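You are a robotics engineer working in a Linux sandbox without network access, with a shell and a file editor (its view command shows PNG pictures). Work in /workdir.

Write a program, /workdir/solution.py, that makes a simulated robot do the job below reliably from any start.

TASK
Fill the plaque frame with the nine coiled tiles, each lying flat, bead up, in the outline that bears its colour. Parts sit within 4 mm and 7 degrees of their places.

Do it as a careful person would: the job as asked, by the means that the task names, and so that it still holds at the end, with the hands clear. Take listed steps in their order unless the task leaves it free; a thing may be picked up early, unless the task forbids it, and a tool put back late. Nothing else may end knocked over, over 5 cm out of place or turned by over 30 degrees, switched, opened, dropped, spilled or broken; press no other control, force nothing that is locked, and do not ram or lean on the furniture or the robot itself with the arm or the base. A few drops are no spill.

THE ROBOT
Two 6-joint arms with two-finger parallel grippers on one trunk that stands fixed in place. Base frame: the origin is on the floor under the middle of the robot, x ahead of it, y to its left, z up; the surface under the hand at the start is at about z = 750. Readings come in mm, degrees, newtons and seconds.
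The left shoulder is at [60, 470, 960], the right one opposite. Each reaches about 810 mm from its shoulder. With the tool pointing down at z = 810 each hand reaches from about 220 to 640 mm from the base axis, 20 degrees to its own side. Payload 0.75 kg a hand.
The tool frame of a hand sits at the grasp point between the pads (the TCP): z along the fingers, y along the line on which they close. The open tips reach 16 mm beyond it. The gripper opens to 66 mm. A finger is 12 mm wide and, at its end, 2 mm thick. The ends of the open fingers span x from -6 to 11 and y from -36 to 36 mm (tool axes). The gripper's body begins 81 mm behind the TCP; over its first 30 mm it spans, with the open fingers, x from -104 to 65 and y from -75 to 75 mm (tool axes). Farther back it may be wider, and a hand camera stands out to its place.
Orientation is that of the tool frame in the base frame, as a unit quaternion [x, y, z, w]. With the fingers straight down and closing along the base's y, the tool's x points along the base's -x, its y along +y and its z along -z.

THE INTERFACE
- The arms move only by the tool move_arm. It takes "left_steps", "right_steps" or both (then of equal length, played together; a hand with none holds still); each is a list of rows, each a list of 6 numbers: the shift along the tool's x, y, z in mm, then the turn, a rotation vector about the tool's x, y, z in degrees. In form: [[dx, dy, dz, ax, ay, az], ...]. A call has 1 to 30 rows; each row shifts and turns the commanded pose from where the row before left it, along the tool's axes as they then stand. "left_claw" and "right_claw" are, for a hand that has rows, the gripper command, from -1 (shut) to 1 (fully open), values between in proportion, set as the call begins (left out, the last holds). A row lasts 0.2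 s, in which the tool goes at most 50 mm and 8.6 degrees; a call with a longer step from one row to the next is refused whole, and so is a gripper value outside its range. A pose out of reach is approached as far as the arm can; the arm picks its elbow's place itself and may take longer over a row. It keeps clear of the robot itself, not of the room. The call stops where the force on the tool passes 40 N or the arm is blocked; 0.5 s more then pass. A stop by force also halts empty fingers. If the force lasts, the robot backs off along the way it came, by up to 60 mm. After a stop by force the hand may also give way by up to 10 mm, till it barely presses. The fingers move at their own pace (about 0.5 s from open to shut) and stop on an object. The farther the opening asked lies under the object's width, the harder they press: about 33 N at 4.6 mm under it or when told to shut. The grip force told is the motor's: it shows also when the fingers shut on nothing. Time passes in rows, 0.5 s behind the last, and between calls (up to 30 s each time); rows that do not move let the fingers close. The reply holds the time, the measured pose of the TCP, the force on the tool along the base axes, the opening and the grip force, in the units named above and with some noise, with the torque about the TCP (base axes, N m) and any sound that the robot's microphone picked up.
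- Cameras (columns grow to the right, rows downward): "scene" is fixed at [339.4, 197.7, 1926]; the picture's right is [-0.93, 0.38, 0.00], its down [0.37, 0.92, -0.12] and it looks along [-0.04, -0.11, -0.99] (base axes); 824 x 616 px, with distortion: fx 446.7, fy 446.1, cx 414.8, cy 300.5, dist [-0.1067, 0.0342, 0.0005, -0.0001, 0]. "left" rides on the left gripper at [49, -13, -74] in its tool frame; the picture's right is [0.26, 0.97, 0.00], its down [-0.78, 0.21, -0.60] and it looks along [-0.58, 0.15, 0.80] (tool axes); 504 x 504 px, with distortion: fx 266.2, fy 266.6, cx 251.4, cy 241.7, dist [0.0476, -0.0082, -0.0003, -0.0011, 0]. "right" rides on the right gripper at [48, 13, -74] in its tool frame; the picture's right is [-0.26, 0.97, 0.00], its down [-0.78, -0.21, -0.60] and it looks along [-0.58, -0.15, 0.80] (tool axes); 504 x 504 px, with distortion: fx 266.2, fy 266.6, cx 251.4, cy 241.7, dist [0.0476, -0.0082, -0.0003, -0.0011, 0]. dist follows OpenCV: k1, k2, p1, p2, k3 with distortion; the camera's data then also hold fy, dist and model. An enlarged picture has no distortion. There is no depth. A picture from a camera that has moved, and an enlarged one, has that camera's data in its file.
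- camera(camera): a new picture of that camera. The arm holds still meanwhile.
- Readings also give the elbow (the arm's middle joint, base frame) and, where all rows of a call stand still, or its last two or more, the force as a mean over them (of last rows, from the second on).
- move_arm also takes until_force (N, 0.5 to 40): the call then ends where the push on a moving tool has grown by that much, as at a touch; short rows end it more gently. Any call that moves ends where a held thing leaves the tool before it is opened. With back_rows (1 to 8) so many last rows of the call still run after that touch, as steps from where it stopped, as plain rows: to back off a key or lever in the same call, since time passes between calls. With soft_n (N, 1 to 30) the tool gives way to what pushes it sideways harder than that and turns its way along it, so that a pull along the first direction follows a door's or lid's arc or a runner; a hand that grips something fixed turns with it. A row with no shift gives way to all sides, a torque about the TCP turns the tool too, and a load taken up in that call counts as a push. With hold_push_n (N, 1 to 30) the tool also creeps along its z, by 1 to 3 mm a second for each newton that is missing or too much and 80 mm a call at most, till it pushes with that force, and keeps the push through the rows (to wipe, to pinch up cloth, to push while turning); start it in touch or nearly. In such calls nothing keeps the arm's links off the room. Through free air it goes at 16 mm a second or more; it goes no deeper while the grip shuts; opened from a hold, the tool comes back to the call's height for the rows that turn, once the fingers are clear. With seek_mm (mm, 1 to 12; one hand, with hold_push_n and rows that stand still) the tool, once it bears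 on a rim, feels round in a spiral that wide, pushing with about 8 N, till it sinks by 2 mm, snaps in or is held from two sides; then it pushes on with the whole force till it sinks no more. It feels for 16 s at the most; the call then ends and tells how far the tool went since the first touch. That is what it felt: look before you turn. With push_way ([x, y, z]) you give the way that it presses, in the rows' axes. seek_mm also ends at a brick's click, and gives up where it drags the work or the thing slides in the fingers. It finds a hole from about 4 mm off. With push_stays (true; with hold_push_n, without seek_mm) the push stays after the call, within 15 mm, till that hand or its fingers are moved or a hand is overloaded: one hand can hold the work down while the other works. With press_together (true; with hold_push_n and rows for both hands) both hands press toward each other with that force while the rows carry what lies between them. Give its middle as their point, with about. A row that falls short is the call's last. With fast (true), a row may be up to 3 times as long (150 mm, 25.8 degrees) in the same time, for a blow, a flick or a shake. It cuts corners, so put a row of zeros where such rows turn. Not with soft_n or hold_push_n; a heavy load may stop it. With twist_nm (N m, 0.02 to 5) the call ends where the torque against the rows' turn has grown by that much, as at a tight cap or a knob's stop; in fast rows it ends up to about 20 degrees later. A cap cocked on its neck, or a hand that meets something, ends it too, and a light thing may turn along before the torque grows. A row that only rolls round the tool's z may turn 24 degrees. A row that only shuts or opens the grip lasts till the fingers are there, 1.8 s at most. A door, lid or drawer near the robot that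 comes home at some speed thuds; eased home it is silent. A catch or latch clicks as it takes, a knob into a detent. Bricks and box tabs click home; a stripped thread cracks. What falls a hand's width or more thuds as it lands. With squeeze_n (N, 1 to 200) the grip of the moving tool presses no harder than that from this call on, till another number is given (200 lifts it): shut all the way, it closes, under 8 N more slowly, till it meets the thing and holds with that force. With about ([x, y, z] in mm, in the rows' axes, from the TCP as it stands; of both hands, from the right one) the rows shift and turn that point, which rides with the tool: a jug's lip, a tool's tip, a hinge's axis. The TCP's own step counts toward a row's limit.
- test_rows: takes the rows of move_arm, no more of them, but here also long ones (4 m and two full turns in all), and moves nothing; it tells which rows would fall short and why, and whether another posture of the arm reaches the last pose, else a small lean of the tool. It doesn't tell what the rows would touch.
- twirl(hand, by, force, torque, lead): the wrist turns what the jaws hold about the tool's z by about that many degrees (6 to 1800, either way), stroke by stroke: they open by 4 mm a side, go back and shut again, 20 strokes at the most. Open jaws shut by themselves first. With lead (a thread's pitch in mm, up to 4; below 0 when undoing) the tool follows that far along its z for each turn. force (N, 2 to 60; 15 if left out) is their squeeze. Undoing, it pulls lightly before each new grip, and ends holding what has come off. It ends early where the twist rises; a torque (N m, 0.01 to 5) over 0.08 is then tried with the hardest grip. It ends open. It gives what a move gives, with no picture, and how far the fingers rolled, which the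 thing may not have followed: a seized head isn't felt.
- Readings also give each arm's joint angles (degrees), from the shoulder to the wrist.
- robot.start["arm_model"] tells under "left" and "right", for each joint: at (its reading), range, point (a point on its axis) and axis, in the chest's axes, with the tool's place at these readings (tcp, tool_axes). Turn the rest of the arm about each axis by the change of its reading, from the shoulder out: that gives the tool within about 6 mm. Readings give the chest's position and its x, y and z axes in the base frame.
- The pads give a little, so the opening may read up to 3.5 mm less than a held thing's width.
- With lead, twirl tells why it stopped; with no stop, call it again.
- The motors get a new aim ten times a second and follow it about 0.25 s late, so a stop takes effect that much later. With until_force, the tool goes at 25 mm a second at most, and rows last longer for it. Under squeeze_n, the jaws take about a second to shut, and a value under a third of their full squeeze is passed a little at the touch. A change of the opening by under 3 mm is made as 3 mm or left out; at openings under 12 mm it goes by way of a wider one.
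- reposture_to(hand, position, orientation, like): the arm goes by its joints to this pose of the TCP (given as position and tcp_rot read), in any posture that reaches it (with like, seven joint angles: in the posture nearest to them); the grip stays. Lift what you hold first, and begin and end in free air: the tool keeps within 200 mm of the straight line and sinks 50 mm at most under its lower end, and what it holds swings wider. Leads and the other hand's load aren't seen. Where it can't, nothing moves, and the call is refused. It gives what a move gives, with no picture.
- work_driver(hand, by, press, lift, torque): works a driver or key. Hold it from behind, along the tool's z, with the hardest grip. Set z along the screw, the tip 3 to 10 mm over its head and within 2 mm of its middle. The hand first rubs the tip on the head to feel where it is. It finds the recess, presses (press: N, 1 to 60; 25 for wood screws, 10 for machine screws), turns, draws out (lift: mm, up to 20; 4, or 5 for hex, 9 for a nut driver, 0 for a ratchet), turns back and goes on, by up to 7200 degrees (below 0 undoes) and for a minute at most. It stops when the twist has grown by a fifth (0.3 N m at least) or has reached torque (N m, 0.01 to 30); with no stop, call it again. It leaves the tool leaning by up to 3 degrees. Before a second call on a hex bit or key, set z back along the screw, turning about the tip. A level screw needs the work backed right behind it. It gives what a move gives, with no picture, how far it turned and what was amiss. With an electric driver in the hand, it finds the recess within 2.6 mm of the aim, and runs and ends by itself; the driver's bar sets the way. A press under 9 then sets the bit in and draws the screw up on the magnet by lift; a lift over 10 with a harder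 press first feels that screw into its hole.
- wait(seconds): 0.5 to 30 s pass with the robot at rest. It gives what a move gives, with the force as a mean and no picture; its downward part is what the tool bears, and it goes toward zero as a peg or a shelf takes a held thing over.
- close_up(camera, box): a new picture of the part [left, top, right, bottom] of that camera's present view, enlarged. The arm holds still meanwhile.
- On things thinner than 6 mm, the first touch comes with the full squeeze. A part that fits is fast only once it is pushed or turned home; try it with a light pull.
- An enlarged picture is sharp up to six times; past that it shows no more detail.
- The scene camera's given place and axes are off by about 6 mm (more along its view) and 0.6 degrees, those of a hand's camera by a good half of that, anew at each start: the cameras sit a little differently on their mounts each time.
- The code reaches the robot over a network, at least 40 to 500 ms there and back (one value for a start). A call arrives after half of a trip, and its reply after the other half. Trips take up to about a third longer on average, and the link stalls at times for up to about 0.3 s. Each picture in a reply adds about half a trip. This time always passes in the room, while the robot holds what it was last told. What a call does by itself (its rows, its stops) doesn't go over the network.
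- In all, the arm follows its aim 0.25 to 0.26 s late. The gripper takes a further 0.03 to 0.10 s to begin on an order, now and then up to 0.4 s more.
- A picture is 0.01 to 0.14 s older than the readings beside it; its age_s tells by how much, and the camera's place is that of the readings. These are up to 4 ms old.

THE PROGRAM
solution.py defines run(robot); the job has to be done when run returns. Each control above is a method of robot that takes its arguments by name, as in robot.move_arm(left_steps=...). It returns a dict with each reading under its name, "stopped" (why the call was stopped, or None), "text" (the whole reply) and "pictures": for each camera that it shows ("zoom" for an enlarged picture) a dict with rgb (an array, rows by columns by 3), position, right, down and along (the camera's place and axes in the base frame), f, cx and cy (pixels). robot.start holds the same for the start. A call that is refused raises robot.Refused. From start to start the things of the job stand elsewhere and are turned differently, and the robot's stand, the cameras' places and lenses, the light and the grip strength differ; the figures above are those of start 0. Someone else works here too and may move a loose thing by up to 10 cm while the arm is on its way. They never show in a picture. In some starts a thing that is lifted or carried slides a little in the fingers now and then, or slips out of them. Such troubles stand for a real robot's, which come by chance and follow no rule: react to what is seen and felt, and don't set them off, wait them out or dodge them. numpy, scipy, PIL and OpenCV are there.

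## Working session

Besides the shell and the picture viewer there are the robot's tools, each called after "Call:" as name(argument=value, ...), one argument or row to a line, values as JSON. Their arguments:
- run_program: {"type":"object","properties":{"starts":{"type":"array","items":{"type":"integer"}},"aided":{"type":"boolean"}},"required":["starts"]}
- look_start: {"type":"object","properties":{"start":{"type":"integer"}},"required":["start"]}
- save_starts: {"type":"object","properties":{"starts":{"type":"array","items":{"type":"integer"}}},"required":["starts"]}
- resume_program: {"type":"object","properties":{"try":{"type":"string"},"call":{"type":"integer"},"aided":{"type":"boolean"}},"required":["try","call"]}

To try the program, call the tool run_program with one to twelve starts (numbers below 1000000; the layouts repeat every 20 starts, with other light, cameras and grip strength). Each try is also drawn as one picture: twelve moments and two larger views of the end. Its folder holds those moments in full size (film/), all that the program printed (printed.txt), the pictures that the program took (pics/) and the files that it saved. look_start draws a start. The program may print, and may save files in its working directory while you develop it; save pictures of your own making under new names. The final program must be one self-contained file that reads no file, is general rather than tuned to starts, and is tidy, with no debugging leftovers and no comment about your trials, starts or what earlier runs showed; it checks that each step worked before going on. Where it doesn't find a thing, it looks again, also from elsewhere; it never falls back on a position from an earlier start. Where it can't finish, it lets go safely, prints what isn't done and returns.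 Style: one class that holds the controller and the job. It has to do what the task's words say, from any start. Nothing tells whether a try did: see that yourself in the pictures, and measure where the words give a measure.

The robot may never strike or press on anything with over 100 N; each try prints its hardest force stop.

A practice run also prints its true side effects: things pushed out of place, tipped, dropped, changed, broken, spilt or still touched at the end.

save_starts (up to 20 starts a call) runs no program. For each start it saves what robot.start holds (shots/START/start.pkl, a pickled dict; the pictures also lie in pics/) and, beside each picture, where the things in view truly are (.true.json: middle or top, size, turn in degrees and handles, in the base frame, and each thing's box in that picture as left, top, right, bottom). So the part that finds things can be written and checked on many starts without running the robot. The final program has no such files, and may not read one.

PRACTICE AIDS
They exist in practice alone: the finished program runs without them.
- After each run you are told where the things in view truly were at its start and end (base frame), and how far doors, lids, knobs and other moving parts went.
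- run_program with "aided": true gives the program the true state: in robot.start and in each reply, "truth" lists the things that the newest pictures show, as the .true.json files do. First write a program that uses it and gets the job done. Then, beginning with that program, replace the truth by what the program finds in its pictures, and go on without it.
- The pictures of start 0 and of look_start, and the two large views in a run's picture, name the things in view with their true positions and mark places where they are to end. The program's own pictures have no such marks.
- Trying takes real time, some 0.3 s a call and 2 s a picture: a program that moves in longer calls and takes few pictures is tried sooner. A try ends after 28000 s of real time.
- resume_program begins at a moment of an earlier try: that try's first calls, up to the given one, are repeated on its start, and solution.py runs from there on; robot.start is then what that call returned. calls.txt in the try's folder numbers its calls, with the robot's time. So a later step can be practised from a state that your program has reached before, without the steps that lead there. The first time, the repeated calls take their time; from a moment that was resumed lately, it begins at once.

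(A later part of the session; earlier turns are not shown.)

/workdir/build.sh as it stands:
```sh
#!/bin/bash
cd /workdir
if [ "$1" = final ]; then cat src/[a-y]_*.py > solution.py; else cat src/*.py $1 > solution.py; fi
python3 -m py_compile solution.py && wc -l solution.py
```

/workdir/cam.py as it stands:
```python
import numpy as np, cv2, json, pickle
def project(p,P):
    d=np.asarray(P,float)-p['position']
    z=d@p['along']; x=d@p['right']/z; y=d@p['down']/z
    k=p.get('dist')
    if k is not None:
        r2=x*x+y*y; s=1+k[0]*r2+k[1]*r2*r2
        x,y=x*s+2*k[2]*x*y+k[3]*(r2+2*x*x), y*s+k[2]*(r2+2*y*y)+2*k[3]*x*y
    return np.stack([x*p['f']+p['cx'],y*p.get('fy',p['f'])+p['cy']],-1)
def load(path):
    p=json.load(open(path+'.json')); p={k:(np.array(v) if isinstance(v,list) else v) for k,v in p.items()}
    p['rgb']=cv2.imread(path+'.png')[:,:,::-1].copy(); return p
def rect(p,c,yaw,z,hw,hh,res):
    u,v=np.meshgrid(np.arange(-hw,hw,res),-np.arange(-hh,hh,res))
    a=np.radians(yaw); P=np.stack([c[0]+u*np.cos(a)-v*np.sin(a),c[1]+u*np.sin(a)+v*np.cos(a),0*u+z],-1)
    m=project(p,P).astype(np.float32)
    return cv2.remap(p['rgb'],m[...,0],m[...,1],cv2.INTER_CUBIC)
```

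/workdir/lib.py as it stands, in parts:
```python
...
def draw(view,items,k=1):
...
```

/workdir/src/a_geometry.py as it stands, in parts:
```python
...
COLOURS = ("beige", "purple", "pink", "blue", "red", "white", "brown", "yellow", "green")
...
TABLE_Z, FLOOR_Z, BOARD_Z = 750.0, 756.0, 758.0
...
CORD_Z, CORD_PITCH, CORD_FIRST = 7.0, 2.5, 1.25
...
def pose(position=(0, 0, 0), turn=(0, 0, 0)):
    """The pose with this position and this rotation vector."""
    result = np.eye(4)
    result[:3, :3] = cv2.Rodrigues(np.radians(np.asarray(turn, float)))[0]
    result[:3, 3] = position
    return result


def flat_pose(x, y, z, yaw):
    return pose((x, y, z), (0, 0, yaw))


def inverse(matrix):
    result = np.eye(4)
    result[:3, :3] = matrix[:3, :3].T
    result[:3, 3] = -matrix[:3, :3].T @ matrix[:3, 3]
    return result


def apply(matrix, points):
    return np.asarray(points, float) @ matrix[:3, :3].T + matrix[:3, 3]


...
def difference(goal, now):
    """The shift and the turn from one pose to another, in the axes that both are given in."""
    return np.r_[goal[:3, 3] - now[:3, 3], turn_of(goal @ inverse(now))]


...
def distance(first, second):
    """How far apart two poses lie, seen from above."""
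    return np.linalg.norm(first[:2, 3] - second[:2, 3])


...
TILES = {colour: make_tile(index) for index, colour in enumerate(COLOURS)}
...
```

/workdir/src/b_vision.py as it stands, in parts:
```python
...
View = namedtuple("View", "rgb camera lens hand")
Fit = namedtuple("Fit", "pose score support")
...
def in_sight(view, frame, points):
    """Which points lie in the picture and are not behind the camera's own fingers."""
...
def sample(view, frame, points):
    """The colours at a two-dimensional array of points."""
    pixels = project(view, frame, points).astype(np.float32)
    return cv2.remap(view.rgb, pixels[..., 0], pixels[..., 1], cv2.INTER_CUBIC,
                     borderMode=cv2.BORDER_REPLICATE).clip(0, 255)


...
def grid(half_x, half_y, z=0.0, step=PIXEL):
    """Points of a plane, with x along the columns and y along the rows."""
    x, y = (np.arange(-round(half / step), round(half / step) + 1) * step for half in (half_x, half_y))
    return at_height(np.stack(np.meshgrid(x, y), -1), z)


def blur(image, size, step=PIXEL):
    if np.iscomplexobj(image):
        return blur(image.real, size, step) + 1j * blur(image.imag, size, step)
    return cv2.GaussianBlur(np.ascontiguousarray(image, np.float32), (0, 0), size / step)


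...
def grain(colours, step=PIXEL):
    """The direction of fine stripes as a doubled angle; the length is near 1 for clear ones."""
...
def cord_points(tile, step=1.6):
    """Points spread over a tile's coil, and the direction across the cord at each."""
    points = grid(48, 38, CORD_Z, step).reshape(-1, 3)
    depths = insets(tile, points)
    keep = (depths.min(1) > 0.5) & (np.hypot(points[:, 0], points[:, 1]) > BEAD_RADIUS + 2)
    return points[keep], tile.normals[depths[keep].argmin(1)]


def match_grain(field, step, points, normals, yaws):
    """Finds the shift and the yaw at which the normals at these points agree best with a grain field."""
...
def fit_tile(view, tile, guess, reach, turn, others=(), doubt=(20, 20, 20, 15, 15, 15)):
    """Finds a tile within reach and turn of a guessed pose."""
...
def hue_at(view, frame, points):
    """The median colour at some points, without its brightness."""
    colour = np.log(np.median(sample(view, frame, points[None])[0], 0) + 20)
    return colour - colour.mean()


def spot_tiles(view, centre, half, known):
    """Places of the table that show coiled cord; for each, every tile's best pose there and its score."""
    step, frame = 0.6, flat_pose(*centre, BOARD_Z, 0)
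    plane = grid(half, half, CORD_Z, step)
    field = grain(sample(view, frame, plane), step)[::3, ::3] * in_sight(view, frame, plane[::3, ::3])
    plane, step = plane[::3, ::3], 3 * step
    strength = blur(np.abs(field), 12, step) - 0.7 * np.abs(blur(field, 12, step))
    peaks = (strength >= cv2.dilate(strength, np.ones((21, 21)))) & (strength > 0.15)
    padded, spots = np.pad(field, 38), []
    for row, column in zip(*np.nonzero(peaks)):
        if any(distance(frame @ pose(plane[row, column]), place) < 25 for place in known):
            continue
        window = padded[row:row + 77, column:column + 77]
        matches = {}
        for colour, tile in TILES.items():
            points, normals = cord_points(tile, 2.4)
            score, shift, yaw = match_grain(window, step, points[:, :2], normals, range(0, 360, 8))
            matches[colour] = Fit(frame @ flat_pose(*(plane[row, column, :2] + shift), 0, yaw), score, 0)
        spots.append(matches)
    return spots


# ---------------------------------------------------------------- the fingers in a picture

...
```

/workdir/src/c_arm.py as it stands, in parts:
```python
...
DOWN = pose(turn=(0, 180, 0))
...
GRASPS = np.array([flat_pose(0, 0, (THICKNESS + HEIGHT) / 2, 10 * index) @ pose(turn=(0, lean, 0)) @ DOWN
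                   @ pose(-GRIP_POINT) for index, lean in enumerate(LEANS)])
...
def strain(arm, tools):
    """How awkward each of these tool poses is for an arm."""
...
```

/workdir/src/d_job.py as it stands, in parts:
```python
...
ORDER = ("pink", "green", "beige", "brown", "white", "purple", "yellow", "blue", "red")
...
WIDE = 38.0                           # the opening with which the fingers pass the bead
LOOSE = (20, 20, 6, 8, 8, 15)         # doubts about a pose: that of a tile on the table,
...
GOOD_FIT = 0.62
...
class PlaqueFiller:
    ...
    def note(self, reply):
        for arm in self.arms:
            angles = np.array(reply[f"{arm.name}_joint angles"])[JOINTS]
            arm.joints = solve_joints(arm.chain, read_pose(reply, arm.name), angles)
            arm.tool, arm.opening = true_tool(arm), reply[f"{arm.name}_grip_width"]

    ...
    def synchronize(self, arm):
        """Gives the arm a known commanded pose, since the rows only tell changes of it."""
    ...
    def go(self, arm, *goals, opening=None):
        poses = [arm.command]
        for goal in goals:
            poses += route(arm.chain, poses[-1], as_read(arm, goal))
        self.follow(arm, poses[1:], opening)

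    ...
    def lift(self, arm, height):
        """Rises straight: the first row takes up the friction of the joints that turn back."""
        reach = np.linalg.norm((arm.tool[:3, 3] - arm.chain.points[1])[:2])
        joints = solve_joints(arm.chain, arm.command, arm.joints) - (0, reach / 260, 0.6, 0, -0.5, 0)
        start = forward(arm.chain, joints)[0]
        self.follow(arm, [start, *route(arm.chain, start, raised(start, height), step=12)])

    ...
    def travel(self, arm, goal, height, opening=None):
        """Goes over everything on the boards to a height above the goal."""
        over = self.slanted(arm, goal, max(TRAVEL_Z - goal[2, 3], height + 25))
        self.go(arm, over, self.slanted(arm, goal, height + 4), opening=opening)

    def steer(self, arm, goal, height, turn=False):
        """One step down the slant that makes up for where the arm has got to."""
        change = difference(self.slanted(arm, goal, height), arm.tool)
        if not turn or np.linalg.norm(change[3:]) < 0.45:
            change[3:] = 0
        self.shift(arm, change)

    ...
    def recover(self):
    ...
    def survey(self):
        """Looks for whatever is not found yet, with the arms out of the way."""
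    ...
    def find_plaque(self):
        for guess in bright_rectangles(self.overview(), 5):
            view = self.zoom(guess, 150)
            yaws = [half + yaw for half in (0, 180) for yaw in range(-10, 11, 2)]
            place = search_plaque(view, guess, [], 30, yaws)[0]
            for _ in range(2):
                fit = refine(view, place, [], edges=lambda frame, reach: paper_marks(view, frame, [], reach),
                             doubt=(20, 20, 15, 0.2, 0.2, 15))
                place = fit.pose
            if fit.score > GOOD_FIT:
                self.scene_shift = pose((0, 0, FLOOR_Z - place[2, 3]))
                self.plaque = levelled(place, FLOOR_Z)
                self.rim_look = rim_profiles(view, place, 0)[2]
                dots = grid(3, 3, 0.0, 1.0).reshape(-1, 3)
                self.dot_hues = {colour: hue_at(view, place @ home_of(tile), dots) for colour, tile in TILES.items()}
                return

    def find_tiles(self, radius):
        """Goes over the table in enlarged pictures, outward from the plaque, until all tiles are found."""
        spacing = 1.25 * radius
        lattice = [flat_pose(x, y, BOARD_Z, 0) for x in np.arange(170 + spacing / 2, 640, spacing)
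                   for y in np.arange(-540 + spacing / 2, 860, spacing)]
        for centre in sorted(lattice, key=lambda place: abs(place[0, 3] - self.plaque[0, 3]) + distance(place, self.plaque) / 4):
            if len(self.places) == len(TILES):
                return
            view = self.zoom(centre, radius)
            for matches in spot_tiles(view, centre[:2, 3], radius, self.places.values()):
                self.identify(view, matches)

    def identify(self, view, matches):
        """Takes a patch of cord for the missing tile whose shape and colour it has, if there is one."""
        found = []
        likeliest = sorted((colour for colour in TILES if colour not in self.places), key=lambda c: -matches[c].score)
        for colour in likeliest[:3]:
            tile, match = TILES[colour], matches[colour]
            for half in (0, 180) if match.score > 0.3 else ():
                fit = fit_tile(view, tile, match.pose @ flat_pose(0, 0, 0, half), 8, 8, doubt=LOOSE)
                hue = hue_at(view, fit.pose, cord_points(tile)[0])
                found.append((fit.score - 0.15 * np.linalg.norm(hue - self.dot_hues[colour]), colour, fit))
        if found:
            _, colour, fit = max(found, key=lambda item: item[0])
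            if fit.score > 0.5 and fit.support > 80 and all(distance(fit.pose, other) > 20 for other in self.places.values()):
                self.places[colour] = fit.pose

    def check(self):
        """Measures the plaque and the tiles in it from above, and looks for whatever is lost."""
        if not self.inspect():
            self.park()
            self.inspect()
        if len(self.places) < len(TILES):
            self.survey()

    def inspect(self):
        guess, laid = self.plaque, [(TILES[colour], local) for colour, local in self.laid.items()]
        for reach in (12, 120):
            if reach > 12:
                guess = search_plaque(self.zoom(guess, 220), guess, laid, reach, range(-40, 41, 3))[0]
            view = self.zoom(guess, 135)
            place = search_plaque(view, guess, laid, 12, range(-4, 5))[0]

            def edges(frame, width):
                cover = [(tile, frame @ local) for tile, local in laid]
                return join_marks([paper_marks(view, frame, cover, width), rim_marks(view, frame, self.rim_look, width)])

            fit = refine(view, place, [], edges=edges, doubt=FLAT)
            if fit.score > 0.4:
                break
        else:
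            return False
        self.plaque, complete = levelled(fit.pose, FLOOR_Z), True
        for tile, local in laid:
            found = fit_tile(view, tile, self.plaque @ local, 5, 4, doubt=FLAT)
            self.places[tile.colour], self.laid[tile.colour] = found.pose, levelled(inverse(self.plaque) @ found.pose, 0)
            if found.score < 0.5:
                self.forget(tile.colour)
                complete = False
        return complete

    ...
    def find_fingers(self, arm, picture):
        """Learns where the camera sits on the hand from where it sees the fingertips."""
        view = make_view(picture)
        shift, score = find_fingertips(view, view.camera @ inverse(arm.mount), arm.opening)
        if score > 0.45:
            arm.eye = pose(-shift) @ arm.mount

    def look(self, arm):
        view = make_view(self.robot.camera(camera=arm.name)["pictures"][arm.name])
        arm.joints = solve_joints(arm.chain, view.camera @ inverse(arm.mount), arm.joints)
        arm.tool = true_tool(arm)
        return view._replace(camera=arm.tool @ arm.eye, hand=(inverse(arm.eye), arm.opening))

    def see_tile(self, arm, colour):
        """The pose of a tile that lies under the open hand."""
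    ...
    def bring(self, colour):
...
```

```bash
cd /workdir && python3 - <<'E'
s=open('src/b_vision.py').read()
a=s.index('def spot_tiles'); b=s.index('# ---------------------------------------------------------------- the fingers')
s=s[:a]+'''def spot_tiles(view, centre, half):
    """Places of the table that show coiled cord; for each, every tile's best pose there and its score."""
    step, frame = 0.6, flat_pose(*centre, BOARD_Z, 0)
    plane = grid(half, half, CORD_Z, step)
    field = grain(sample(view, frame, plane), step)[::3, ::3] * in_sight(view, frame, plane[::3, ::3])
    plane, step = plane[::3, ::3], 3 * step
    strength = blur(np.abs(field), 12, step) - 0.7 * np.abs(blur(field, 12, step))
    peaks = (strength >= cv2.dilate(strength, np.ones((21, 21)))) & (strength > 0.15)
    padded = np.pad(field, 38)

    def match(tile, row, column):
        points, normals = cord_points(tile, 2.4)
        window = padded[row:row + 77, column:column + 77]
        score, shift, yaw = match_grain(window, step, points[:, :2], normals, range(0, 360, 8))
        return Fit(frame @ flat_pose(*(plane[row, column, :2] + shift), 0, yaw), score, 0)

    spots, places = [], []
    for peak in zip(*np.nonzero(peaks)):
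        first = match(TILES[COLOURS[0]], *peak)
        if first.score > 0.43 and all(distance(first.pose, place) > 10 for place in places):
            places.append(first.pose)
            spots.append({colour: match(tile, *peak) for colour, tile in TILES.items()})
    return spots


'''+s[b:]
open('src/b_vision.py','w').write(s)
s=open('src/d_job.py').read()
s=s.replace("spot_tiles(view, centre[:2, 3], radius, self.places.values())","spot_tiles(view, centre[:2, 3], radius)")
a=s.index('    def identify'); b=s.index('    def check(self)')
s=s[:a]+'''    def identify(self, view, matches):
        """Takes a patch of cord for the missing tile whose shape and colour it has, if there is one."""
        def likeness(colour, fit):
            hue = hue_at(view, fit.pose, cord_points(TILES[colour])[0])
            return fit.score - 0.15 * np.linalg.norm(hue - self.dot_hues[colour])

        likeliest = sorted(TILES, key=lambda colour: -likeness(colour, matches[colour]))[:4]
        if any(distance(matches[likeliest[0]].pose, place) < 20 for place in self.places.values()):
            return
        found = []
        for colour in (colour for colour in likeliest if colour not in self.places):
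            for half in (0, 180):
                fit = fit_tile(view, TILES[colour], matches[colour].pose @ flat_pose(0, 0, 0, half), 8, 8, doubt=LOOSE)
                if fit.score > 0.7 and fit.support > 80:
                    found.append((likeness(colour, fit), colour, fit))
            if any(fit.score > 0.8 for *_, fit in found):
                break
        if found:
            _, colour, fit = max(found, key=lambda item: item[0])
            self.places[colour] = fit.pose

'''+s[b:]
s=s.replace("            if fit.score > GOOD_FIT:\n                self.scene_shift","            if fit.score > 0.4:\n                self.scene_shift")
open('src/d_job.py','w').write(s)
E
cat > exp3.py <<'E'
def MAIN(job):
    for arm in job.arms:
        job.find_fingers(arm, job.robot.start["pictures"][arm.name]); job.synchronize(arm)
    job.survey()
    print(len(job.places),'tiles',job.robot.n,'calls')
    for c in ORDER[:3]:
        try: job.bring(c)
        except Setback as e:
            print(c,e); job.recover()
        job.check()
E
./build.sh exp3.py
```

```text
1297 solution.py
```

Call:
run_program(
  starts=[0],
  aided=true,
)

```text
start 0: the program crashed; ended at 70 s after 29 calls; force stops 0; side effects: wp pink is still touched; picture: runs/010_start0/film.png
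truly, at the start (base frame, mm): plaque frame middle [351.0, 87.0, 758.0], turned -93.0 degrees; coiled tile middle [384.0, 549.0, 771.0], turned -123.0 degrees; coiled tile middle [249.0, -325.0, 770.0], turned 18.0 degrees; coiled tile middle [384.0, 263.0, 770.0], turned 76.0 degrees; coiled tile middle [424.0, -155.0, 770.0], turned -164.0 degrees; coiled tile middle [250.0, 484.0, 770.0], turned 160.0 degrees; coiled tile middle [435.0, -292.0, 768.0], turned -141.0 degrees; coiled tile middle [220.0, 258.0, 770.0], turned -153.0 degrees; coiled tile middle [278.0, -207.0, 770.0], turned -138.0 degrees; coiled tile middle [377.0, 384.0, 770.0], turned 91.0 degrees; black ribbon middle [467.0, 101.0, 751.0], its own corners [[447.0, 311.0, 751.0], [447.0, -102.0, 751.0], [517.0, -177.0, 751.0], [488.0, 402.0, 751.0]], 100% lying open; loose twine end middle [523.0, -491.0, 752.0]; fully wound handle middle [535.0, -305.0, 754.0], turned -22.0 degrees; tile board middle [325.0, -208.0, 754.0], turned -90.0 degrees; bare cardboard frame middle [530.0, 75.0, 752.0], turned -95.0 degrees; bare cardboard frame middle [535.0, -55.0, 752.0], turned -82.0 degrees
truly, at the end (base frame, mm): plaque frame middle [351.0, 87.0, 758.0], turned -93.0 degrees; coiled tile middle [384.0, 549.0, 771.0], turned -123.0 degrees; coiled tile middle [249.0, -325.0, 770.0], turned 18.0 degrees; coiled tile middle [384.0, 263.0, 770.0], turned 76.0 degrees; coiled tile middle [424.0, -155.0, 770.0], turned -164.0 degrees; coiled tile middle [250.0, 484.0, 770.0], turned 160.0 degrees; coiled tile middle [435.0, -292.0, 768.0], turned -141.0 degrees; coiled tile middle [220.0, 258.0, 770.0], turned -153.0 degrees; coiled tile middle [278.0, -207.0, 770.0], turned -138.0 degrees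; coiled tile middle [380.0, 394.0, 813.0], turned 99.0 degrees; tile board middle [325.0, 392.0, 754.0], turned -93.0 degrees; bare cardboard vase middle [565.0, 470.0, 825.0], turned -90.0 degrees; cardboard base panel middle [535.0, 250.0, 752.0], turned -87.0 degrees; flat glue brush middle [495.0, 620.0, 755.0], turned -92.0 degrees; flat paint brush middle [550.0, 630.0, 755.0], turned -86.0 degrees; black ribbon middle [467.0, 101.0, 751.0], its own corners [[447.0, 311.0, 751.0], [447.0, -102.0, 751.0], [517.0, -177.0, 751.0], [488.0, 402.0, 751.0]], 100% lying open
truly, parts that move: loaded glue stick slides from -28 (shut) to 72 (open) mm: 0 at the start, 0 to 0 on the way, 0 at the end; wire stand turns from 105 (shut) to 0 (open) degrees: 0 at the start, 0 to 0 on the way, 0 at the end
9 tiles 10 calls
pink it does not sit in the fingers as it should
Traceback (most recent call last):
  File "solution.py", line 1294, in MAIN
    try: job.bring(c)
         ~~~~~~~~~^^^
  File "solution.py", line 1145, in bring
    self.seat(arm, colour)
    ~~~~~~~~~^^^^^^^^^^^^^
  File "solution.py", line 1178, in seat
    self.see_held(arm, view)
    ~~~~~~~~~~~~~^^^^^^^^^^^
  File "solution.py", line 1276, in see_held
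    PlaqueFiller.see_held(s,arm,view); dbg('   held bead',apply(arm.held[1],(0,0,16.5)))
    ~~~~~~~~~~~~~~~~~~~~~^^^^^^^^^^^^
  File "solution.py", line 1080, in see_held
    raise Setback("it does not sit in the fingers as it should")
<run_path>.Setback: it does not sit in the fingers as it should

During handling of the above exception, another exception occurred:

Traceback (most recent call last):
  File "solution.py", line 1284, in run
    try: MAIN(job)
         ~~~~^^^^^
  File "solution.py", line 1296, in MAIN
    print(c,e); job.recover()
                ~~~~~~~~~~~^^
  File "solution.py", line 1280, in recover
    dbg('#%d SETBACK'%SPY.n,traceback.format_exc().strip().split('\n')[-1]); PlaqueFiller.recover(s)
                                                                             ~~~~~~~~~~~~~~~~~~~~^^^
  File "solution.py", line 918, in recover
    self.put_aside(arm)
    ~~~~~~~~~~~~~~^^^^^
  File "solution.py", line 1227, in put_aside
    self.set_down(arm, levelled(self.places[colour], BOARD_Z))
    ~~~~~~~~~~~~~^^^^^^^^^^^^^^^^^^^^^^^^^^^^^^^^^^^^^^^^^^^^^
  File "solution.py", line 1205, in set_down
    self.see_held(arm, self.look(arm))
    ~~~~~~~~~~~~~^^^^^^^^^^^^^^^^^^^^^
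  File "solution.py", line 1276, in see_held
    PlaqueFiller.see_held(s,arm,view); dbg('   held bead',apply(arm.held[1],(0,0,16.5)))
    ~~~~~~~~~~~~~~~~~~~~~^^^^^^^^^^^^
  File "solution.py", line 1080, in see_held
    raise Setback("it does not sit in the fingers as it should")
<run_path>.Setback: it does not sit in the fingers as it should
```

```bash
cd /workdir; cut -c1-220 runs/010_start0/debug.txt | tail -32; ls runs/010_start0/pics | grep png | tr '\n' ' '; cat runs/010_start0/calls.txt | cut -c1-150 | tail -22
```

```text
  #8 fit_tile green score 0.90 sup 129 [382.92 252.61 758.62  -2.93   1.2   75.77] moved [-0.03  0.36  0.62 -2.89  1.29  3.76]
  #8 fit_tile green score 0.34 sup 129 [ 388.68  257.39  757.53   -0.96    3.14 -118.26] moved [  5.73   5.14  -0.47  -1.23   3.05 -10.26]
  #8 fit_tile beige score 0.88 sup 149 [ 220.25  245.22  754.24   -2.54   -3.45 -152.88] moved [-0.7   0.17 -3.76 -2.51 -3.47 -0.88]
  #8 fit_tile beige score 0.25 sup 150 [223.69 247.2  758.5    0.79   1.11  40.72] moved [ 2.74  2.15  0.5   0.91  1.02 12.72]
  #8 fit_tile pink score 0.89 sup 140 [367.14 379.04 753.49  -1.42   2.82  90.96] moved [-1.41  0.79 -4.51 -1.35  2.86  2.95]
  #8 fit_tile pink score 0.27 sup 140 [367.82 378.28 758.06   0.4   -1.06 -71.66] moved [-0.73  0.03  0.06  0.21 -1.12 20.34]
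  #8 fit_tile red score 0.89 sup 143 [247.1  471.35 756.94   0.7   -1.14 159.48] moved [ 0.95  1.3  -1.06  0.71 -1.14 -0.52]
  #8 fit_tile red score 0.24 sup 143 [248.24 473.71 758.09  -0.07   0.4  -26.3 ] moved [ 2.09  3.66  0.09 -0.09  0.39 -6.3 ]
  #9 fit_tile yellow score 0.91 sup 144 [ 247.94 -337.08  758.5    -0.04   -0.49   17.81] moved [-0.01  0.87  0.5  -0.05 -0.49  1.81]
  #9 fit_tile yellow score 0.22 sup 144 [ 241.74 -337.67  758.03   -0.18    0.65 -146.32] moved [-6.21  0.28  0.03 -0.08  0.67 17.68]
  #9 fit_tile white score 0.82 sup 145 [ 424.33 -302.55  754.67   -0.5     9.83 -141.05] moved [-0.02 -0.6  -3.33 -0.93  9.81 -5.03]
  #9 fit_tile white score 0.28 sup 143 [ 428.93 -301.85  758.12   10.88   -2.8    50.5 ] moved [ 4.58  0.1   0.12 10.71 -3.41  6.47]
  #9 fit_tile purple score 0.88 sup 127 [ 273.8  -216.23  756.57    0.53    1.05 -138.41] moved [ 0.65 -0.68 -1.43  0.5   1.06 -2.41]
  #9 fit_tile purple score 0.23 sup 127 [ 276.45 -220.42  757.93    0.37    0.86   51.97] moved [ 3.3  -4.87 -0.07  0.43  0.83  7.97]
  #9 fit_tile blue score 0.90 sup 125 [ 419.46 -163.48  756.8    -0.28   12.31 -164.67] moved [-1.29 -0.13 -1.2  -0.78 12.29 -4.65]
  #9 fit_tile blue score 0.34 sup 125 [ 422.35 -164.17  758.12    1.64    0.8    18.65] moved [ 1.6  -0.82  0.12  1.63  0.82 -1.35]
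  #10 fit_tile brown score 0.91 sup 143 [ 380.72  540.91  754.76  -12.81    1.   -122.41] moved [  1.37  -1.04  -3.24 -12.83   0.73  -2.4 ]
  #10 fit_tile brown score 0.28 sup 147 [377.39 542.05 756.88   3.45 -10.42  37.59] moved [ -1.96   0.1   -1.12   5.45  -9.61 -22.34]
#11 PLAN pink left take [368. 381. 780.   7.   3. 107.] put [389.  10. 783.  -8.   0. -39.] 
  #14 fit_tile pink score 0.89 sup 128 [370.67 392.3  758.92   1.13   0.39  88.5 ] moved [ 3.53 13.26  5.43  2.48 -2.44 -2.48]
  learn left miss [ -3.53 -13.26  -5.43  -2.48   2.44   2.48] -> [ 0.15 -0.27 -0.91 -0.61  0.8   0.15] E [ 0.1  0.6  0.   2.7  0.2  0.4  3.1 -4.  -0.7 -0.3  0.3 -0. ]
  #16 fit_tile pink score 0.90 sup 133 [366.1  379.72 753.87  -0.47   2.11  90.86] moved [-1.03  0.68  0.38  0.95 -0.71 -0.11]
  learn left miss [ 1.03 -0.68 -0.38 -0.95  0.71  0.11] -> [ 0.56 -0.28 -0.21 -0.61  0.48  0.03] E [ 0.   0.7 -0.   3.1  0.2  0.2  4.2 -3.3 -0.7 -0.4  0.4 -0. ]
   steer 22 [-0.02  1.91 -0.82 -0.15  0.23  0.15]
   steer 9 [0.46 0.09 0.51 0.05 0.15 0.22]
   steer 0 [-0.01  0.7  -0.02  0.04  0.21  0.36]
   grip 0 10.4 [ 0.09 -0.25 -0.61  0.01 -0.16 -0.  ]
  seat pink [ 0.88  0.88 -0.  ]
  #24 fit_tile pink score 0.35 sup 63 [400.97  13.06 798.83   1.92   6.   -83.85] moved [ 0.15 -1.55 -0.21  1.77  5.45  9.83]
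#24 SETBACK <run_path>.Setback: it does not sit in the fingers as it should
  #29 fit_tile pink score 0.26 sup 64 [373.41 388.49 794.88   0.11  -1.76 102.93] moved [ 0.88  0.9  -0.46 -0.13 -2.01 11.65]
time 66.90766716003418
000_left.png 000_right.png 000_scene.png 006_scene.png 007_zoom.png 008_zoom.png 009_zoom.png 010_zoom.png 012_zoom.png 018_left.png 021_left.png 031_left.png 037_left.png 8 16.5 s close_up
9 22.4 s close_up
10 28.1 s close_up
11 31.0 s test_rows
12 34.7 s move_arm
13 38.7 s move_arm
14 39.1 s camera
15 41.2 s move_arm
16 41.6 s camera
17 43.2 s move_arm
18 44.2 s move_arm
19 45.3 s move_arm
20 46.9 s move_arm
21 49.3 s move_arm
22 56.2 s move_arm
23 57.4 s move_arm
24 57.8 s camera
25 59.9 s move_arm
26 61.0 s reposture_to
27 67.9 s move_arm
28 69.1 s move_arm
29 69.4 s camera
```

```bash
cd /workdir && cat > mont.py <<'E'
import sys,cv2,numpy as np
out=sys.argv[1]; k=float(sys.argv[2]); cols=int(sys.argv[3])
ims=[cv2.imread(f) for f in sys.argv[4:]]
h=max(i.shape[0] for i in ims); w=max(i.shape[1] for i in ims)
ims=[cv2.copyMakeBorder(i,0,h-i.shape[0],0,w-i.shape[1],0) for i in ims]
while len(ims)%cols: ims.append(ims[0]*0)
m=np.vstack([np.hstack(ims[i:i+cols]) for i in range(0,len(ims),cols)])
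cv2.imwrite(out,cv2.resize(m,None,fx=k,fy=k,interpolation=cv2.INTER_AREA if k<1 else cv2.INTER_CUBIC))
E
python3 mont.py v/a.png 1 3 runs/010_start0/pics/0{21,31,37}_left.png && ls -la v/a.png
```

```text
-rw-r--r-- 1 agent agent 937644 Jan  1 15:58 v/a.png
```

View /workdir/v/a.png

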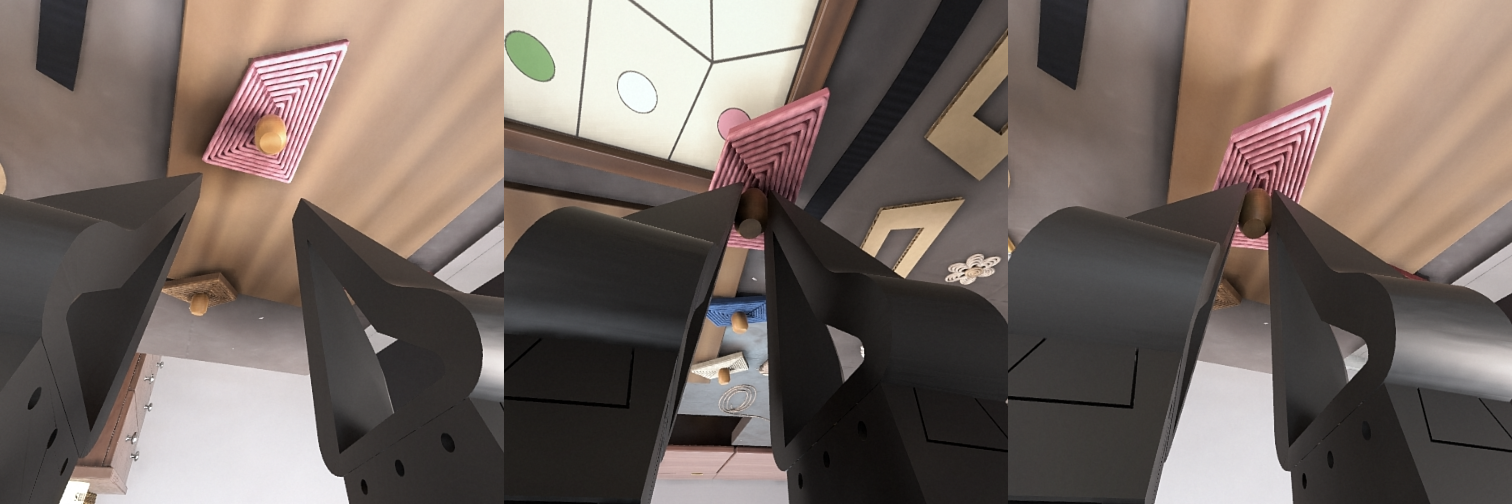

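```bash
cd /workdir && cat > t9.py <<'E'
from lib import *
import cam
REC=pickle.load(open('runs/010_start0/rec.pkl','rb'))
recs=[r for r in REC if r[0]=='tile' and r[1][3] is not None]
ims=[]
for r,f in zip(recs,['018','021','031','037']):
    n,camera,lens,hand=r[1]; rgb=cam.load(f'runs/010_start0/pics/{f}_left')['rgb'].astype(np.float32)
    v=View(rgb,camera,lens,hand); tile=TILES[r[2]]
    if f in('031','037'):
        ims.append(draw(v,[(tile,r[3])],3)[200:850,500:1100])
        best=[]
        for ax in (-20,-10,0,10,20):
          for ay in (-20,-10,0,10,20):
            g=r[3]@pose((0,0,16.5))@pose(turn=(ax,ay,0))@pose((0,0,-16.5))
            fit=fit_tile(v,tile,g,5,12,doubt=(5,5,5,10,10,10)); best.append((fit.score,ax,ay,fit))
        best.sort(key=lambda x:-x[0])
        tool=camera@hand[0]
        for b in best[:4]: print(f,round(b[0],2),b[1:3],difference(inverse(tool)@b[3].pose,inverse(tool)@r[3]),apply(inverse(tool)@b[3].pose,(0,0,16.5)))
        ims.append(draw(v,[(tile,best[0][3].pose)],3)[200:850,500:1100])
cv2.imwrite('v/a.png',np.hstack(ims[:2]))
E
python3 t9.py
```

```text
031 0.66 (-10, -20) [ -7.47  -2.64  -0.79  16.98 -10.38  -6.26] [-1.25  2.24 10.02]
031 0.57 (-10, -10) [-5.4  -0.57  0.   17.03 -6.73 -6.93] [-0.18  4.39 10.81]
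031 0.57 (-20, -10) [-5.11 -1.   -1.56 19.49 -7.74 -6.3 ] [0.38 4.6  9.46]
031 0.56 (0, -10) [-5.73 -0.14  1.39 14.9  -6.3  -7.32] [-0.65  4.25 12.03]
037 0.69 (-10, -20) [-7.07 -2.55 -1.2  18.84 -9.21 -6.39] [-1.16  2.86  9.77]
037 0.62 (-20, -10) [-4.91 -0.85 -1.85 20.9  -7.34 -6.47] [0.5  5.14 9.32]
037 0.61 (0, -10) [-5.48 -0.09  0.82 16.98 -6.12 -7.36] [-0.42  4.87 11.63]
037 0.6 (-20, -20) [-5.26 -0.87 -2.41 21.39 -9.86 -5.68] [0.81 5.21 8.82]
```

View /workdir/v/a.png

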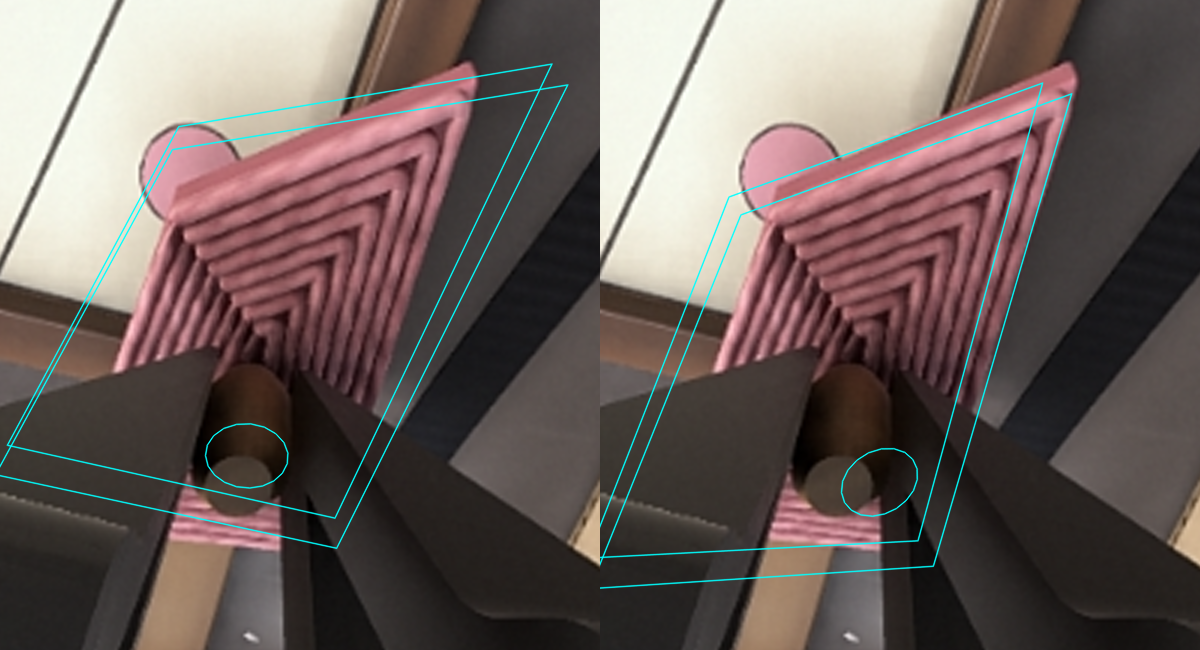

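```bash
cd /workdir && cat > exp4.py <<'E'
def tr(job,near):
    t=[t for t in job.robot.last.get('truth',[]) if t['name']=='coiled tile']
    if not t: return None
    t=min(t,key=lambda t:np.hypot(*(np.array(t['centre'][:2])-near[:2,3]))); return t['centre'],t['yaw'],t['tilt'],t['foot_top_z']
def MAIN(job):
    for arm in job.arms:
        job.find_fingers(arm, job.robot.start["pictures"][arm.name]); job.synchronize(arm)
    job.survey(); log=[]
    arm=job.arms[0]; job.go(arm, flat_pose(360, 470 * arm.side, 1000, 0) @ DOWN)
    for colour,off,sq in (('pink',(0,0,0),200),('green',(0,0,-2),200),('beige',(0,0,0),8),('red',(-3,0,-2),200),('brown',(3,0,-2),200)):
        place=job.places[colour]
        grasp=GRASPS[:36][strain(arm,place@GRASPS[:36]).argmin()]@pose(-np.array(off,float))
        for _ in range(2):
            job.travel(arm, place @ grasp, 45, WIDE); place = job.see_tile(arm, colour)
        for height in (22, 9, 0): job.steer(arm, place @ grasp, height, turn=height > 10)
        def shot(tag):
            v=job.look(arm); log.append((colour,tag,v._replace(rgb=v.rgb.astype(np.uint8)),place,tr(job,place),arm.tool)); print(colour,tag,arm.opening,tr(job,place))
        shot('open')
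        job.note(job.robot.move_arm(left_steps=[[0]*6]*6,left_claw=-1,squeeze_n=sq)); shot('shut')
        job.lift(arm,25); shot('lifted')
        job.shift(arm,np.array([0,0,30.,0,0,20])); job.shift(arm,np.array([0,0,0,0,0,-20.]));shot('moved')
        for height in (22, 9, 0): job.steer(arm, place @ grasp, height, turn=height > 10)
        job.note(job.robot.move_arm(left_steps=[[0]*6]*4,left_claw=0.15,squeeze_n=200)); job.lift(arm,80)
    pickle.dump(log,open('log.pkl','wb'))
E
./build.sh exp4.py
```

```text
1311 solution.py
```

Call:
run_program(
  starts=[0],
  aided=true,
)

```text
start 0: the program crashed; ended at 171 s after 111 calls; force stops 0; side effects: none; picture: runs/011_start0/film.png
truly, at the start (base frame, mm): plaque frame middle [351.0, 87.0, 758.0], turned -93.0 degrees; coiled tile middle [384.0, 549.0, 771.0], turned -123.0 degrees; coiled tile middle [249.0, -325.0, 770.0], turned 18.0 degrees; coiled tile middle [384.0, 263.0, 770.0], turned 76.0 degrees; coiled tile middle [424.0, -155.0, 770.0], turned -164.0 degrees; coiled tile middle [250.0, 484.0, 770.0], turned 160.0 degrees; coiled tile middle [435.0, -292.0, 768.0], turned -141.0 degrees; coiled tile middle [220.0, 258.0, 770.0], turned -153.0 degrees; coiled tile middle [278.0, -207.0, 770.0], turned -138.0 degrees; coiled tile middle [377.0, 384.0, 770.0], turned 91.0 degrees; black ribbon middle [467.0, 101.0, 751.0], its own corners [[447.0, 311.0, 751.0], [447.0, -102.0, 751.0], [517.0, -177.0, 751.0], [488.0, 402.0, 751.0]], 100% lying open; loose twine end middle [523.0, -491.0, 752.0]; fully wound handle middle [535.0, -305.0, 754.0], turned -22.0 degrees; tile board middle [325.0, -208.0, 754.0], turned -90.0 degrees; bare cardboard frame middle [530.0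, 75.0, 752.0], turned -95.0 degrees; bare cardboard frame middle [535.0, -55.0, 752.0], turned -82.0 degrees
truly, at the end (base frame, mm): plaque frame middle [351.0, 87.0, 758.0], turned -93.0 degrees; coiled tile middle [383.0, 551.0, 770.0], turned -119.0 degrees; coiled tile middle [249.0, -325.0, 770.0], turned 18.0 degrees; coiled tile middle [384.0, 262.0, 770.0], turned 75.0 degrees; coiled tile middle [424.0, -155.0, 770.0], turned -164.0 degrees; coiled tile middle [250.0, 483.0, 770.0], turned 162.0 degrees; coiled tile middle [435.0, -292.0, 768.0], turned -141.0 degrees; coiled tile middle [220.0, 255.0, 770.0], turned -153.0 degrees; coiled tile middle [278.0, -207.0, 770.0], turned -138.0 degrees; coiled tile middle [376.0, 384.0, 770.0], turned 89.0 degrees; flat glue brush middle [495.0, 620.0, 755.0], turned -92.0 degrees; flat paint brush middle [550.0, 630.0, 755.0], turned -86.0 degrees; tile board middle [325.0, 392.0, 754.0], turned -93.0 degrees; bare cardboard vase middle [565.0, 470.0, 825.0], turned -90.0 degrees; red paint pot middle [650.0, 580.0, 773.0], turned -90.0 degrees; brush water jar middle [680.0, 680.0, 794.0], turned -90.0 degrees
truly, parts that move: loaded glue stick slides from -28 (shut) to 72 (open) mm: 0 at the start, 0 to 0 on the way, 0 at the end
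pink open 38.0 ([377.0, 384.0, 770.0], 91.0, 0, [758.0, 783.0])
pink shut 10.3 ([376.0, 384.0, 771.0], 91.0, 0, [758.0, 783.0])
pink lifted 10.4 ([374.0, 384.0, 797.0], 89.0, 1, [784.0, 810.0])
pink moved 10.4 ([376.0, 383.0, 828.0], 89.0, 1, [815.0, 841.0])
green open 38.3 ([384.0, 263.0, 770.0], 76.0, 0, [758.0, 783.0])
green shut 10.4 ([384.0, 262.0, 771.0], 76.0, 0, [758.0, 783.0])
green lifted 10.4 ([385.0, 262.0, 797.0], 76.0, 1, [784.0, 810.0])
green moved 10.4 ([386.0, 261.0, 826.0], 76.0, 1, [813.0, 839.0])
beige open 37.4 ([220.0, 258.0, 770.0], -153.0, 0, [758.0, 783.0])
beige shut 12.4 ([220.0, 256.0, 771.0], -153.0, 0, [758.0, 783.0])
beige lifted 12.2 ([219.0, 256.0, 794.0], -152.0, 0, [782.0, 807.0])
beige moved 12.2 ([221.0, 254.0, 826.0], -152.0, 0, [814.0, 839.0])
red open 38.3 ([250.0, 484.0, 770.0], 160.0, 0, [758.0, 783.0])
red shut 10.3 ([250.0, 483.0, 771.0], 159.0, 0, [758.0, 784.0])
red lifted 10.3 ([249.0, 483.0, 797.0], 160.0, 1, [784.0, 810.0])
red moved 10.3 ([250.0, 484.0, 826.0], 162.0, 0, [813.0, 838.0])
brown open 38.2 ([384.0, 549.0, 771.0], -123.0, 12, [750.0, 792.0])
brown shut 10.4 ([383.0, 548.0, 771.0], -124.0, 11, [750.0, 792.0])
brown lifted 10.4 ([383.0, 547.0, 795.0], -124.0, 12, [774.0, 816.0])
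brown moved 10.4 ([385.0, 549.0, 832.0], -123.0, 11, [811.0, 853.0])
Traceback (most recent call last):
  File "solution.py", line 1284, in run
    try: MAIN(job)
         ~~~~^^^^^
  File "solution.py", line 1311, in MAIN
    pickle.dump(log,open('log.pkl','wb'))
    ~~~~~~~~~~~^^^^^^^^^^^^^^^^^^^^^^^^^^
_pickle.PicklingError: Can't pickle <class '<run_path>.View'>: import of module '<run_path>' failed
```

```bash
cd /workdir && cat > solution.py <<'E'
def run(robot):
    r=robot.camera(camera='left')
    print([(t['centre'],t['yaw'],t['tilt']) for t in r['truth'] if t['name']=='coiled tile' and t['centre'][2]>775])
    print(robot.start['text'][:700])
E
```

```text
(no output)
```

Call:
resume_program(
  try="010_start0",
  call=21,
  aided=true,
)

```text
start 0: the program ran to its end; ended at 50 s after 1 calls; force stops 0; side effects: wp pink is still touched; picture: runs/012_start0/film.png
truly, at the start (base frame, mm): plaque frame middle [351.0, 87.0, 758.0], turned -93.0 degrees; coiled tile middle [384.0, 549.0, 771.0], turned -123.0 degrees; coiled tile middle [249.0, -325.0, 770.0], turned 18.0 degrees; coiled tile middle [384.0, 263.0, 770.0], turned 76.0 degrees; coiled tile middle [424.0, -155.0, 770.0], turned -164.0 degrees; coiled tile middle [250.0, 484.0, 770.0], turned 160.0 degrees; coiled tile middle [435.0, -292.0, 768.0], turned -141.0 degrees; coiled tile middle [220.0, 258.0, 770.0], turned -153.0 degrees; coiled tile middle [278.0, -207.0, 770.0], turned -138.0 degrees; coiled tile middle [377.0, 384.0, 770.0], turned 91.0 degrees; black ribbon middle [467.0, 101.0, 751.0], its own corners [[447.0, 311.0, 751.0], [447.0, -102.0, 751.0], [517.0, -177.0, 751.0], [488.0, 402.0, 751.0]], 100% lying open; loose twine end middle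 [523.0, -491.0, 752.0]; fully wound handle middle [535.0, -305.0, 754.0], turned -22.0 degrees; tile board middle [325.0, -208.0, 754.0], turned -90.0 degrees; bare cardboard frame middle [530.0, 75.0, 752.0], turned -95.0 degrees; bare cardboard frame middle [535.0, -55.0, 752.0], turned -82.0 degrees
truly, at the end (base frame, mm): plaque frame middle [351.0, 87.0, 758.0], turned -93.0 degrees; coiled tile middle [384.0, 549.0, 771.0], turned -123.0 degrees; coiled tile middle [249.0, -325.0, 770.0], turned 18.0 degrees; coiled tile middle [384.0, 263.0, 770.0], turned 76.0 degrees; coiled tile middle [424.0, -155.0, 770.0], turned -164.0 degrees; coiled tile middle [250.0, 484.0, 770.0], turned 160.0 degrees; coiled tile middle [435.0, -292.0, 768.0], turned -141.0 degrees; coiled tile middle [220.0, 258.0, 770.0], turned -153.0 degrees; coiled tile middle [278.0, -207.0, 770.0], turned -138.0 degrees; coiled tile middle [374.0, 384.0, 847.0], turned 91.0 degrees; tile board middle [325.0, 392.0, 754.0], turned -93.0 degrees; bare cardboard vase middle [565.0, 470.0, 825.0], turned -90.0 degrees; cardboard base panel middle [535.0, 250.0, 752.0], turned -87.0 degrees; flat glue brush middle [495.0, 620.0, 755.0], turned -92.0 degrees; flat paint brush middle [550.0, 630.0, 755.0], turned -86.0 degrees; loaded glue stick middle [625.0, 199.0, 883.0], slid to 0.0 (shut -28.0, open 72.0)
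truly, parts that move: loaded glue stick slides from -28 (shut) to 72 (open) mm: 0 at the start, 0 to 0 on the way, 0 at the end
[([374.0, 384.0, 847.0], 91.0, 0)]
clock: 49.3
left_position: [368.5, 389.6, 861.3]
left_tcp_rot: [-0.695, 0.714, 0.062, 0.052]
left_contact_force: [0.1, -1.3, -3.5]
left_moment: [-0.09, -0.17, -0.04]
left_grip_width: 10.4
left_gripper_force: 33.3
left_joint angles: [19.9, 7.7, 0.0, 121.8, -10.3, 54.7, 114.5]
left_elbow: [153.3, 435.8, 1249.1]
right_position: [110.8, -763.8, 1047.3]
right_tcp_rot: [0.641, 0.767, 0.004, -0.006]
right_contact_force: [0.0, 0.5, 0.0]
right_moment: [0.01, -0.01, -0.02]
right_grip_width: 66.1
right_gripper_force: 0.0
right_joint angles: [-80.1, -10.9, 0.0, 104.5, -0.1, 87.3, -0.4]
right_elbow: [60.1, -472.1, 1266.0]
left joints allow a turn about the tool's z of: [290.0, -60.0]
chest position: [-0.
```

Call:
resume_program(
  try="010_start0",
  call=22,
  aided=true,
)

```text
start 0: the program ran to its end; ended at 57 s after 1 calls; force stops 0; side effects: wp pink is still touched; picture: runs/013_start0/film.png
truly, at the start (base frame, mm): plaque frame middle [351.0, 87.0, 758.0], turned -93.0 degrees; coiled tile middle [384.0, 549.0, 771.0], turned -123.0 degrees; coiled tile middle [249.0, -325.0, 770.0], turned 18.0 degrees; coiled tile middle [384.0, 263.0, 770.0], turned 76.0 degrees; coiled tile middle [424.0, -155.0, 770.0], turned -164.0 degrees; coiled tile middle [250.0, 484.0, 770.0], turned 160.0 degrees; coiled tile middle [435.0, -292.0, 768.0], turned -141.0 degrees; coiled tile middle [220.0, 258.0, 770.0], turned -153.0 degrees; coiled tile middle [278.0, -207.0, 770.0], turned -138.0 degrees; coiled tile middle [377.0, 384.0, 770.0], turned 91.0 degrees; black ribbon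 middle [467.0, 101.0, 751.0], its own corners [[447.0, 311.0, 751.0], [447.0, -102.0, 751.0], [517.0, -177.0, 751.0], [488.0, 402.0, 751.0]], 100% lying open; loose twine end middle [523.0, -491.0, 752.0]; fully wound handle middle [535.0, -305.0, 754.0], turned -22.0 degrees; tile board middle [325.0, -208.0, 754.0], turned -90.0 degrees; bare cardboard frame middle [530.0, 75.0, 752.0], turned -95.0 degrees; bare cardboard frame middle [535.0, -55.0, 752.0], turned -82.0 degrees
truly, at the end (base frame, mm): plaque frame middle [351.0, 87.0, 758.0], turned -93.0 degrees; coiled tile middle [384.0, 549.0, 771.0], turned -123.0 degrees; coiled tile middle [249.0, -325.0, 770.0], turned 18.0 degrees; coiled tile middle [384.0, 263.0, 770.0], turned 76.0 degrees; coiled tile middle [424.0, -155.0, 770.0], turned -164.0 degrees; coiled tile middle [250.0, 484.0, 770.0], turned 160.0 degrees; coiled tile middle [435.0, -292.0, 768.0], turned -141.0 degrees; coiled tile middle [220.0, 258.0, 770.0], turned -153.0 degrees; coiled tile middle [278.0, -207.0, 770.0], turned -138.0 degrees; coiled tile middle [406.0, 27.0, 852.0], turned -84.0 degrees; black ribbon middle [467.0, 101.0, 751.0], its own corners [[447.0, 311.0, 751.0], [447.0, -102.0, 751.0], [517.0, -177.0, 751.0], [488.0, 402.0, 751.0]], 100% lying open; bare cardboard frame middle [530.0, 75.0, 752.0], turned -95.0 degrees; bare cardboard frame middle [535.0, -55.0, 752.0], turned -82.0 degrees; twine rosette middle [615.0, -60.0, 753.0], turned -90.0 degrees; wire stand middle [652.0, 74.0, 787.0], turned to 0.0 degrees (shut 105.0, open 0.0); glue gun middle [640.0, 131.0, 827.0], turned -78.0 degrees
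truly, parts that move: loaded glue stick slides from -28 (shut) to 72 (open) mm: 0 at the start, 0 to 0 on the way, 0 at the end; wire stand turns from 105 (shut) to 0 (open) degrees: 0 at the start, 0 to 0 on the way, 0 at the end
[([405.0, 27.0, 852.0], -84.0, 3)]
clock: 56.2
left_position: [412.0, 26.3, 864.8]
left_tcp_rot: [0.729, 0.682, -0.028, 0.051]
left_contact_force: [-6.1, 6.4, 0.2]
left_moment: [-0.14, -0.16, 0.01]
left_grip_width: 10.3
left_gripper_force: 33.3
left_joint angles: [50.6, 44.7, 0.0, 58.4, 2.9, 70.9, -44.1]
left_elbow: [221.3, 273.8, 1131.1]
right_position: [110.7, -763.9, 1047.2]
right_tcp_rot: [0.641, 0.767, 0.004, -0.006]
right_contact_force: [0.1, 0.4, 0.0]
right_moment: [0.01, -0.01, -0.02]
right_grip_width: 66.1
right_gripper_force: 0.0
right_joint angles: [-80.2, -10.9, 0.0, 104.5, -0.1, 87.3, -0.4]
right_elbow: [60.1, -472.1, 1266.0]
left joints allow a turn about the tool's z of: [130.0, -220.0]
chest position: [-0.1, 0
```

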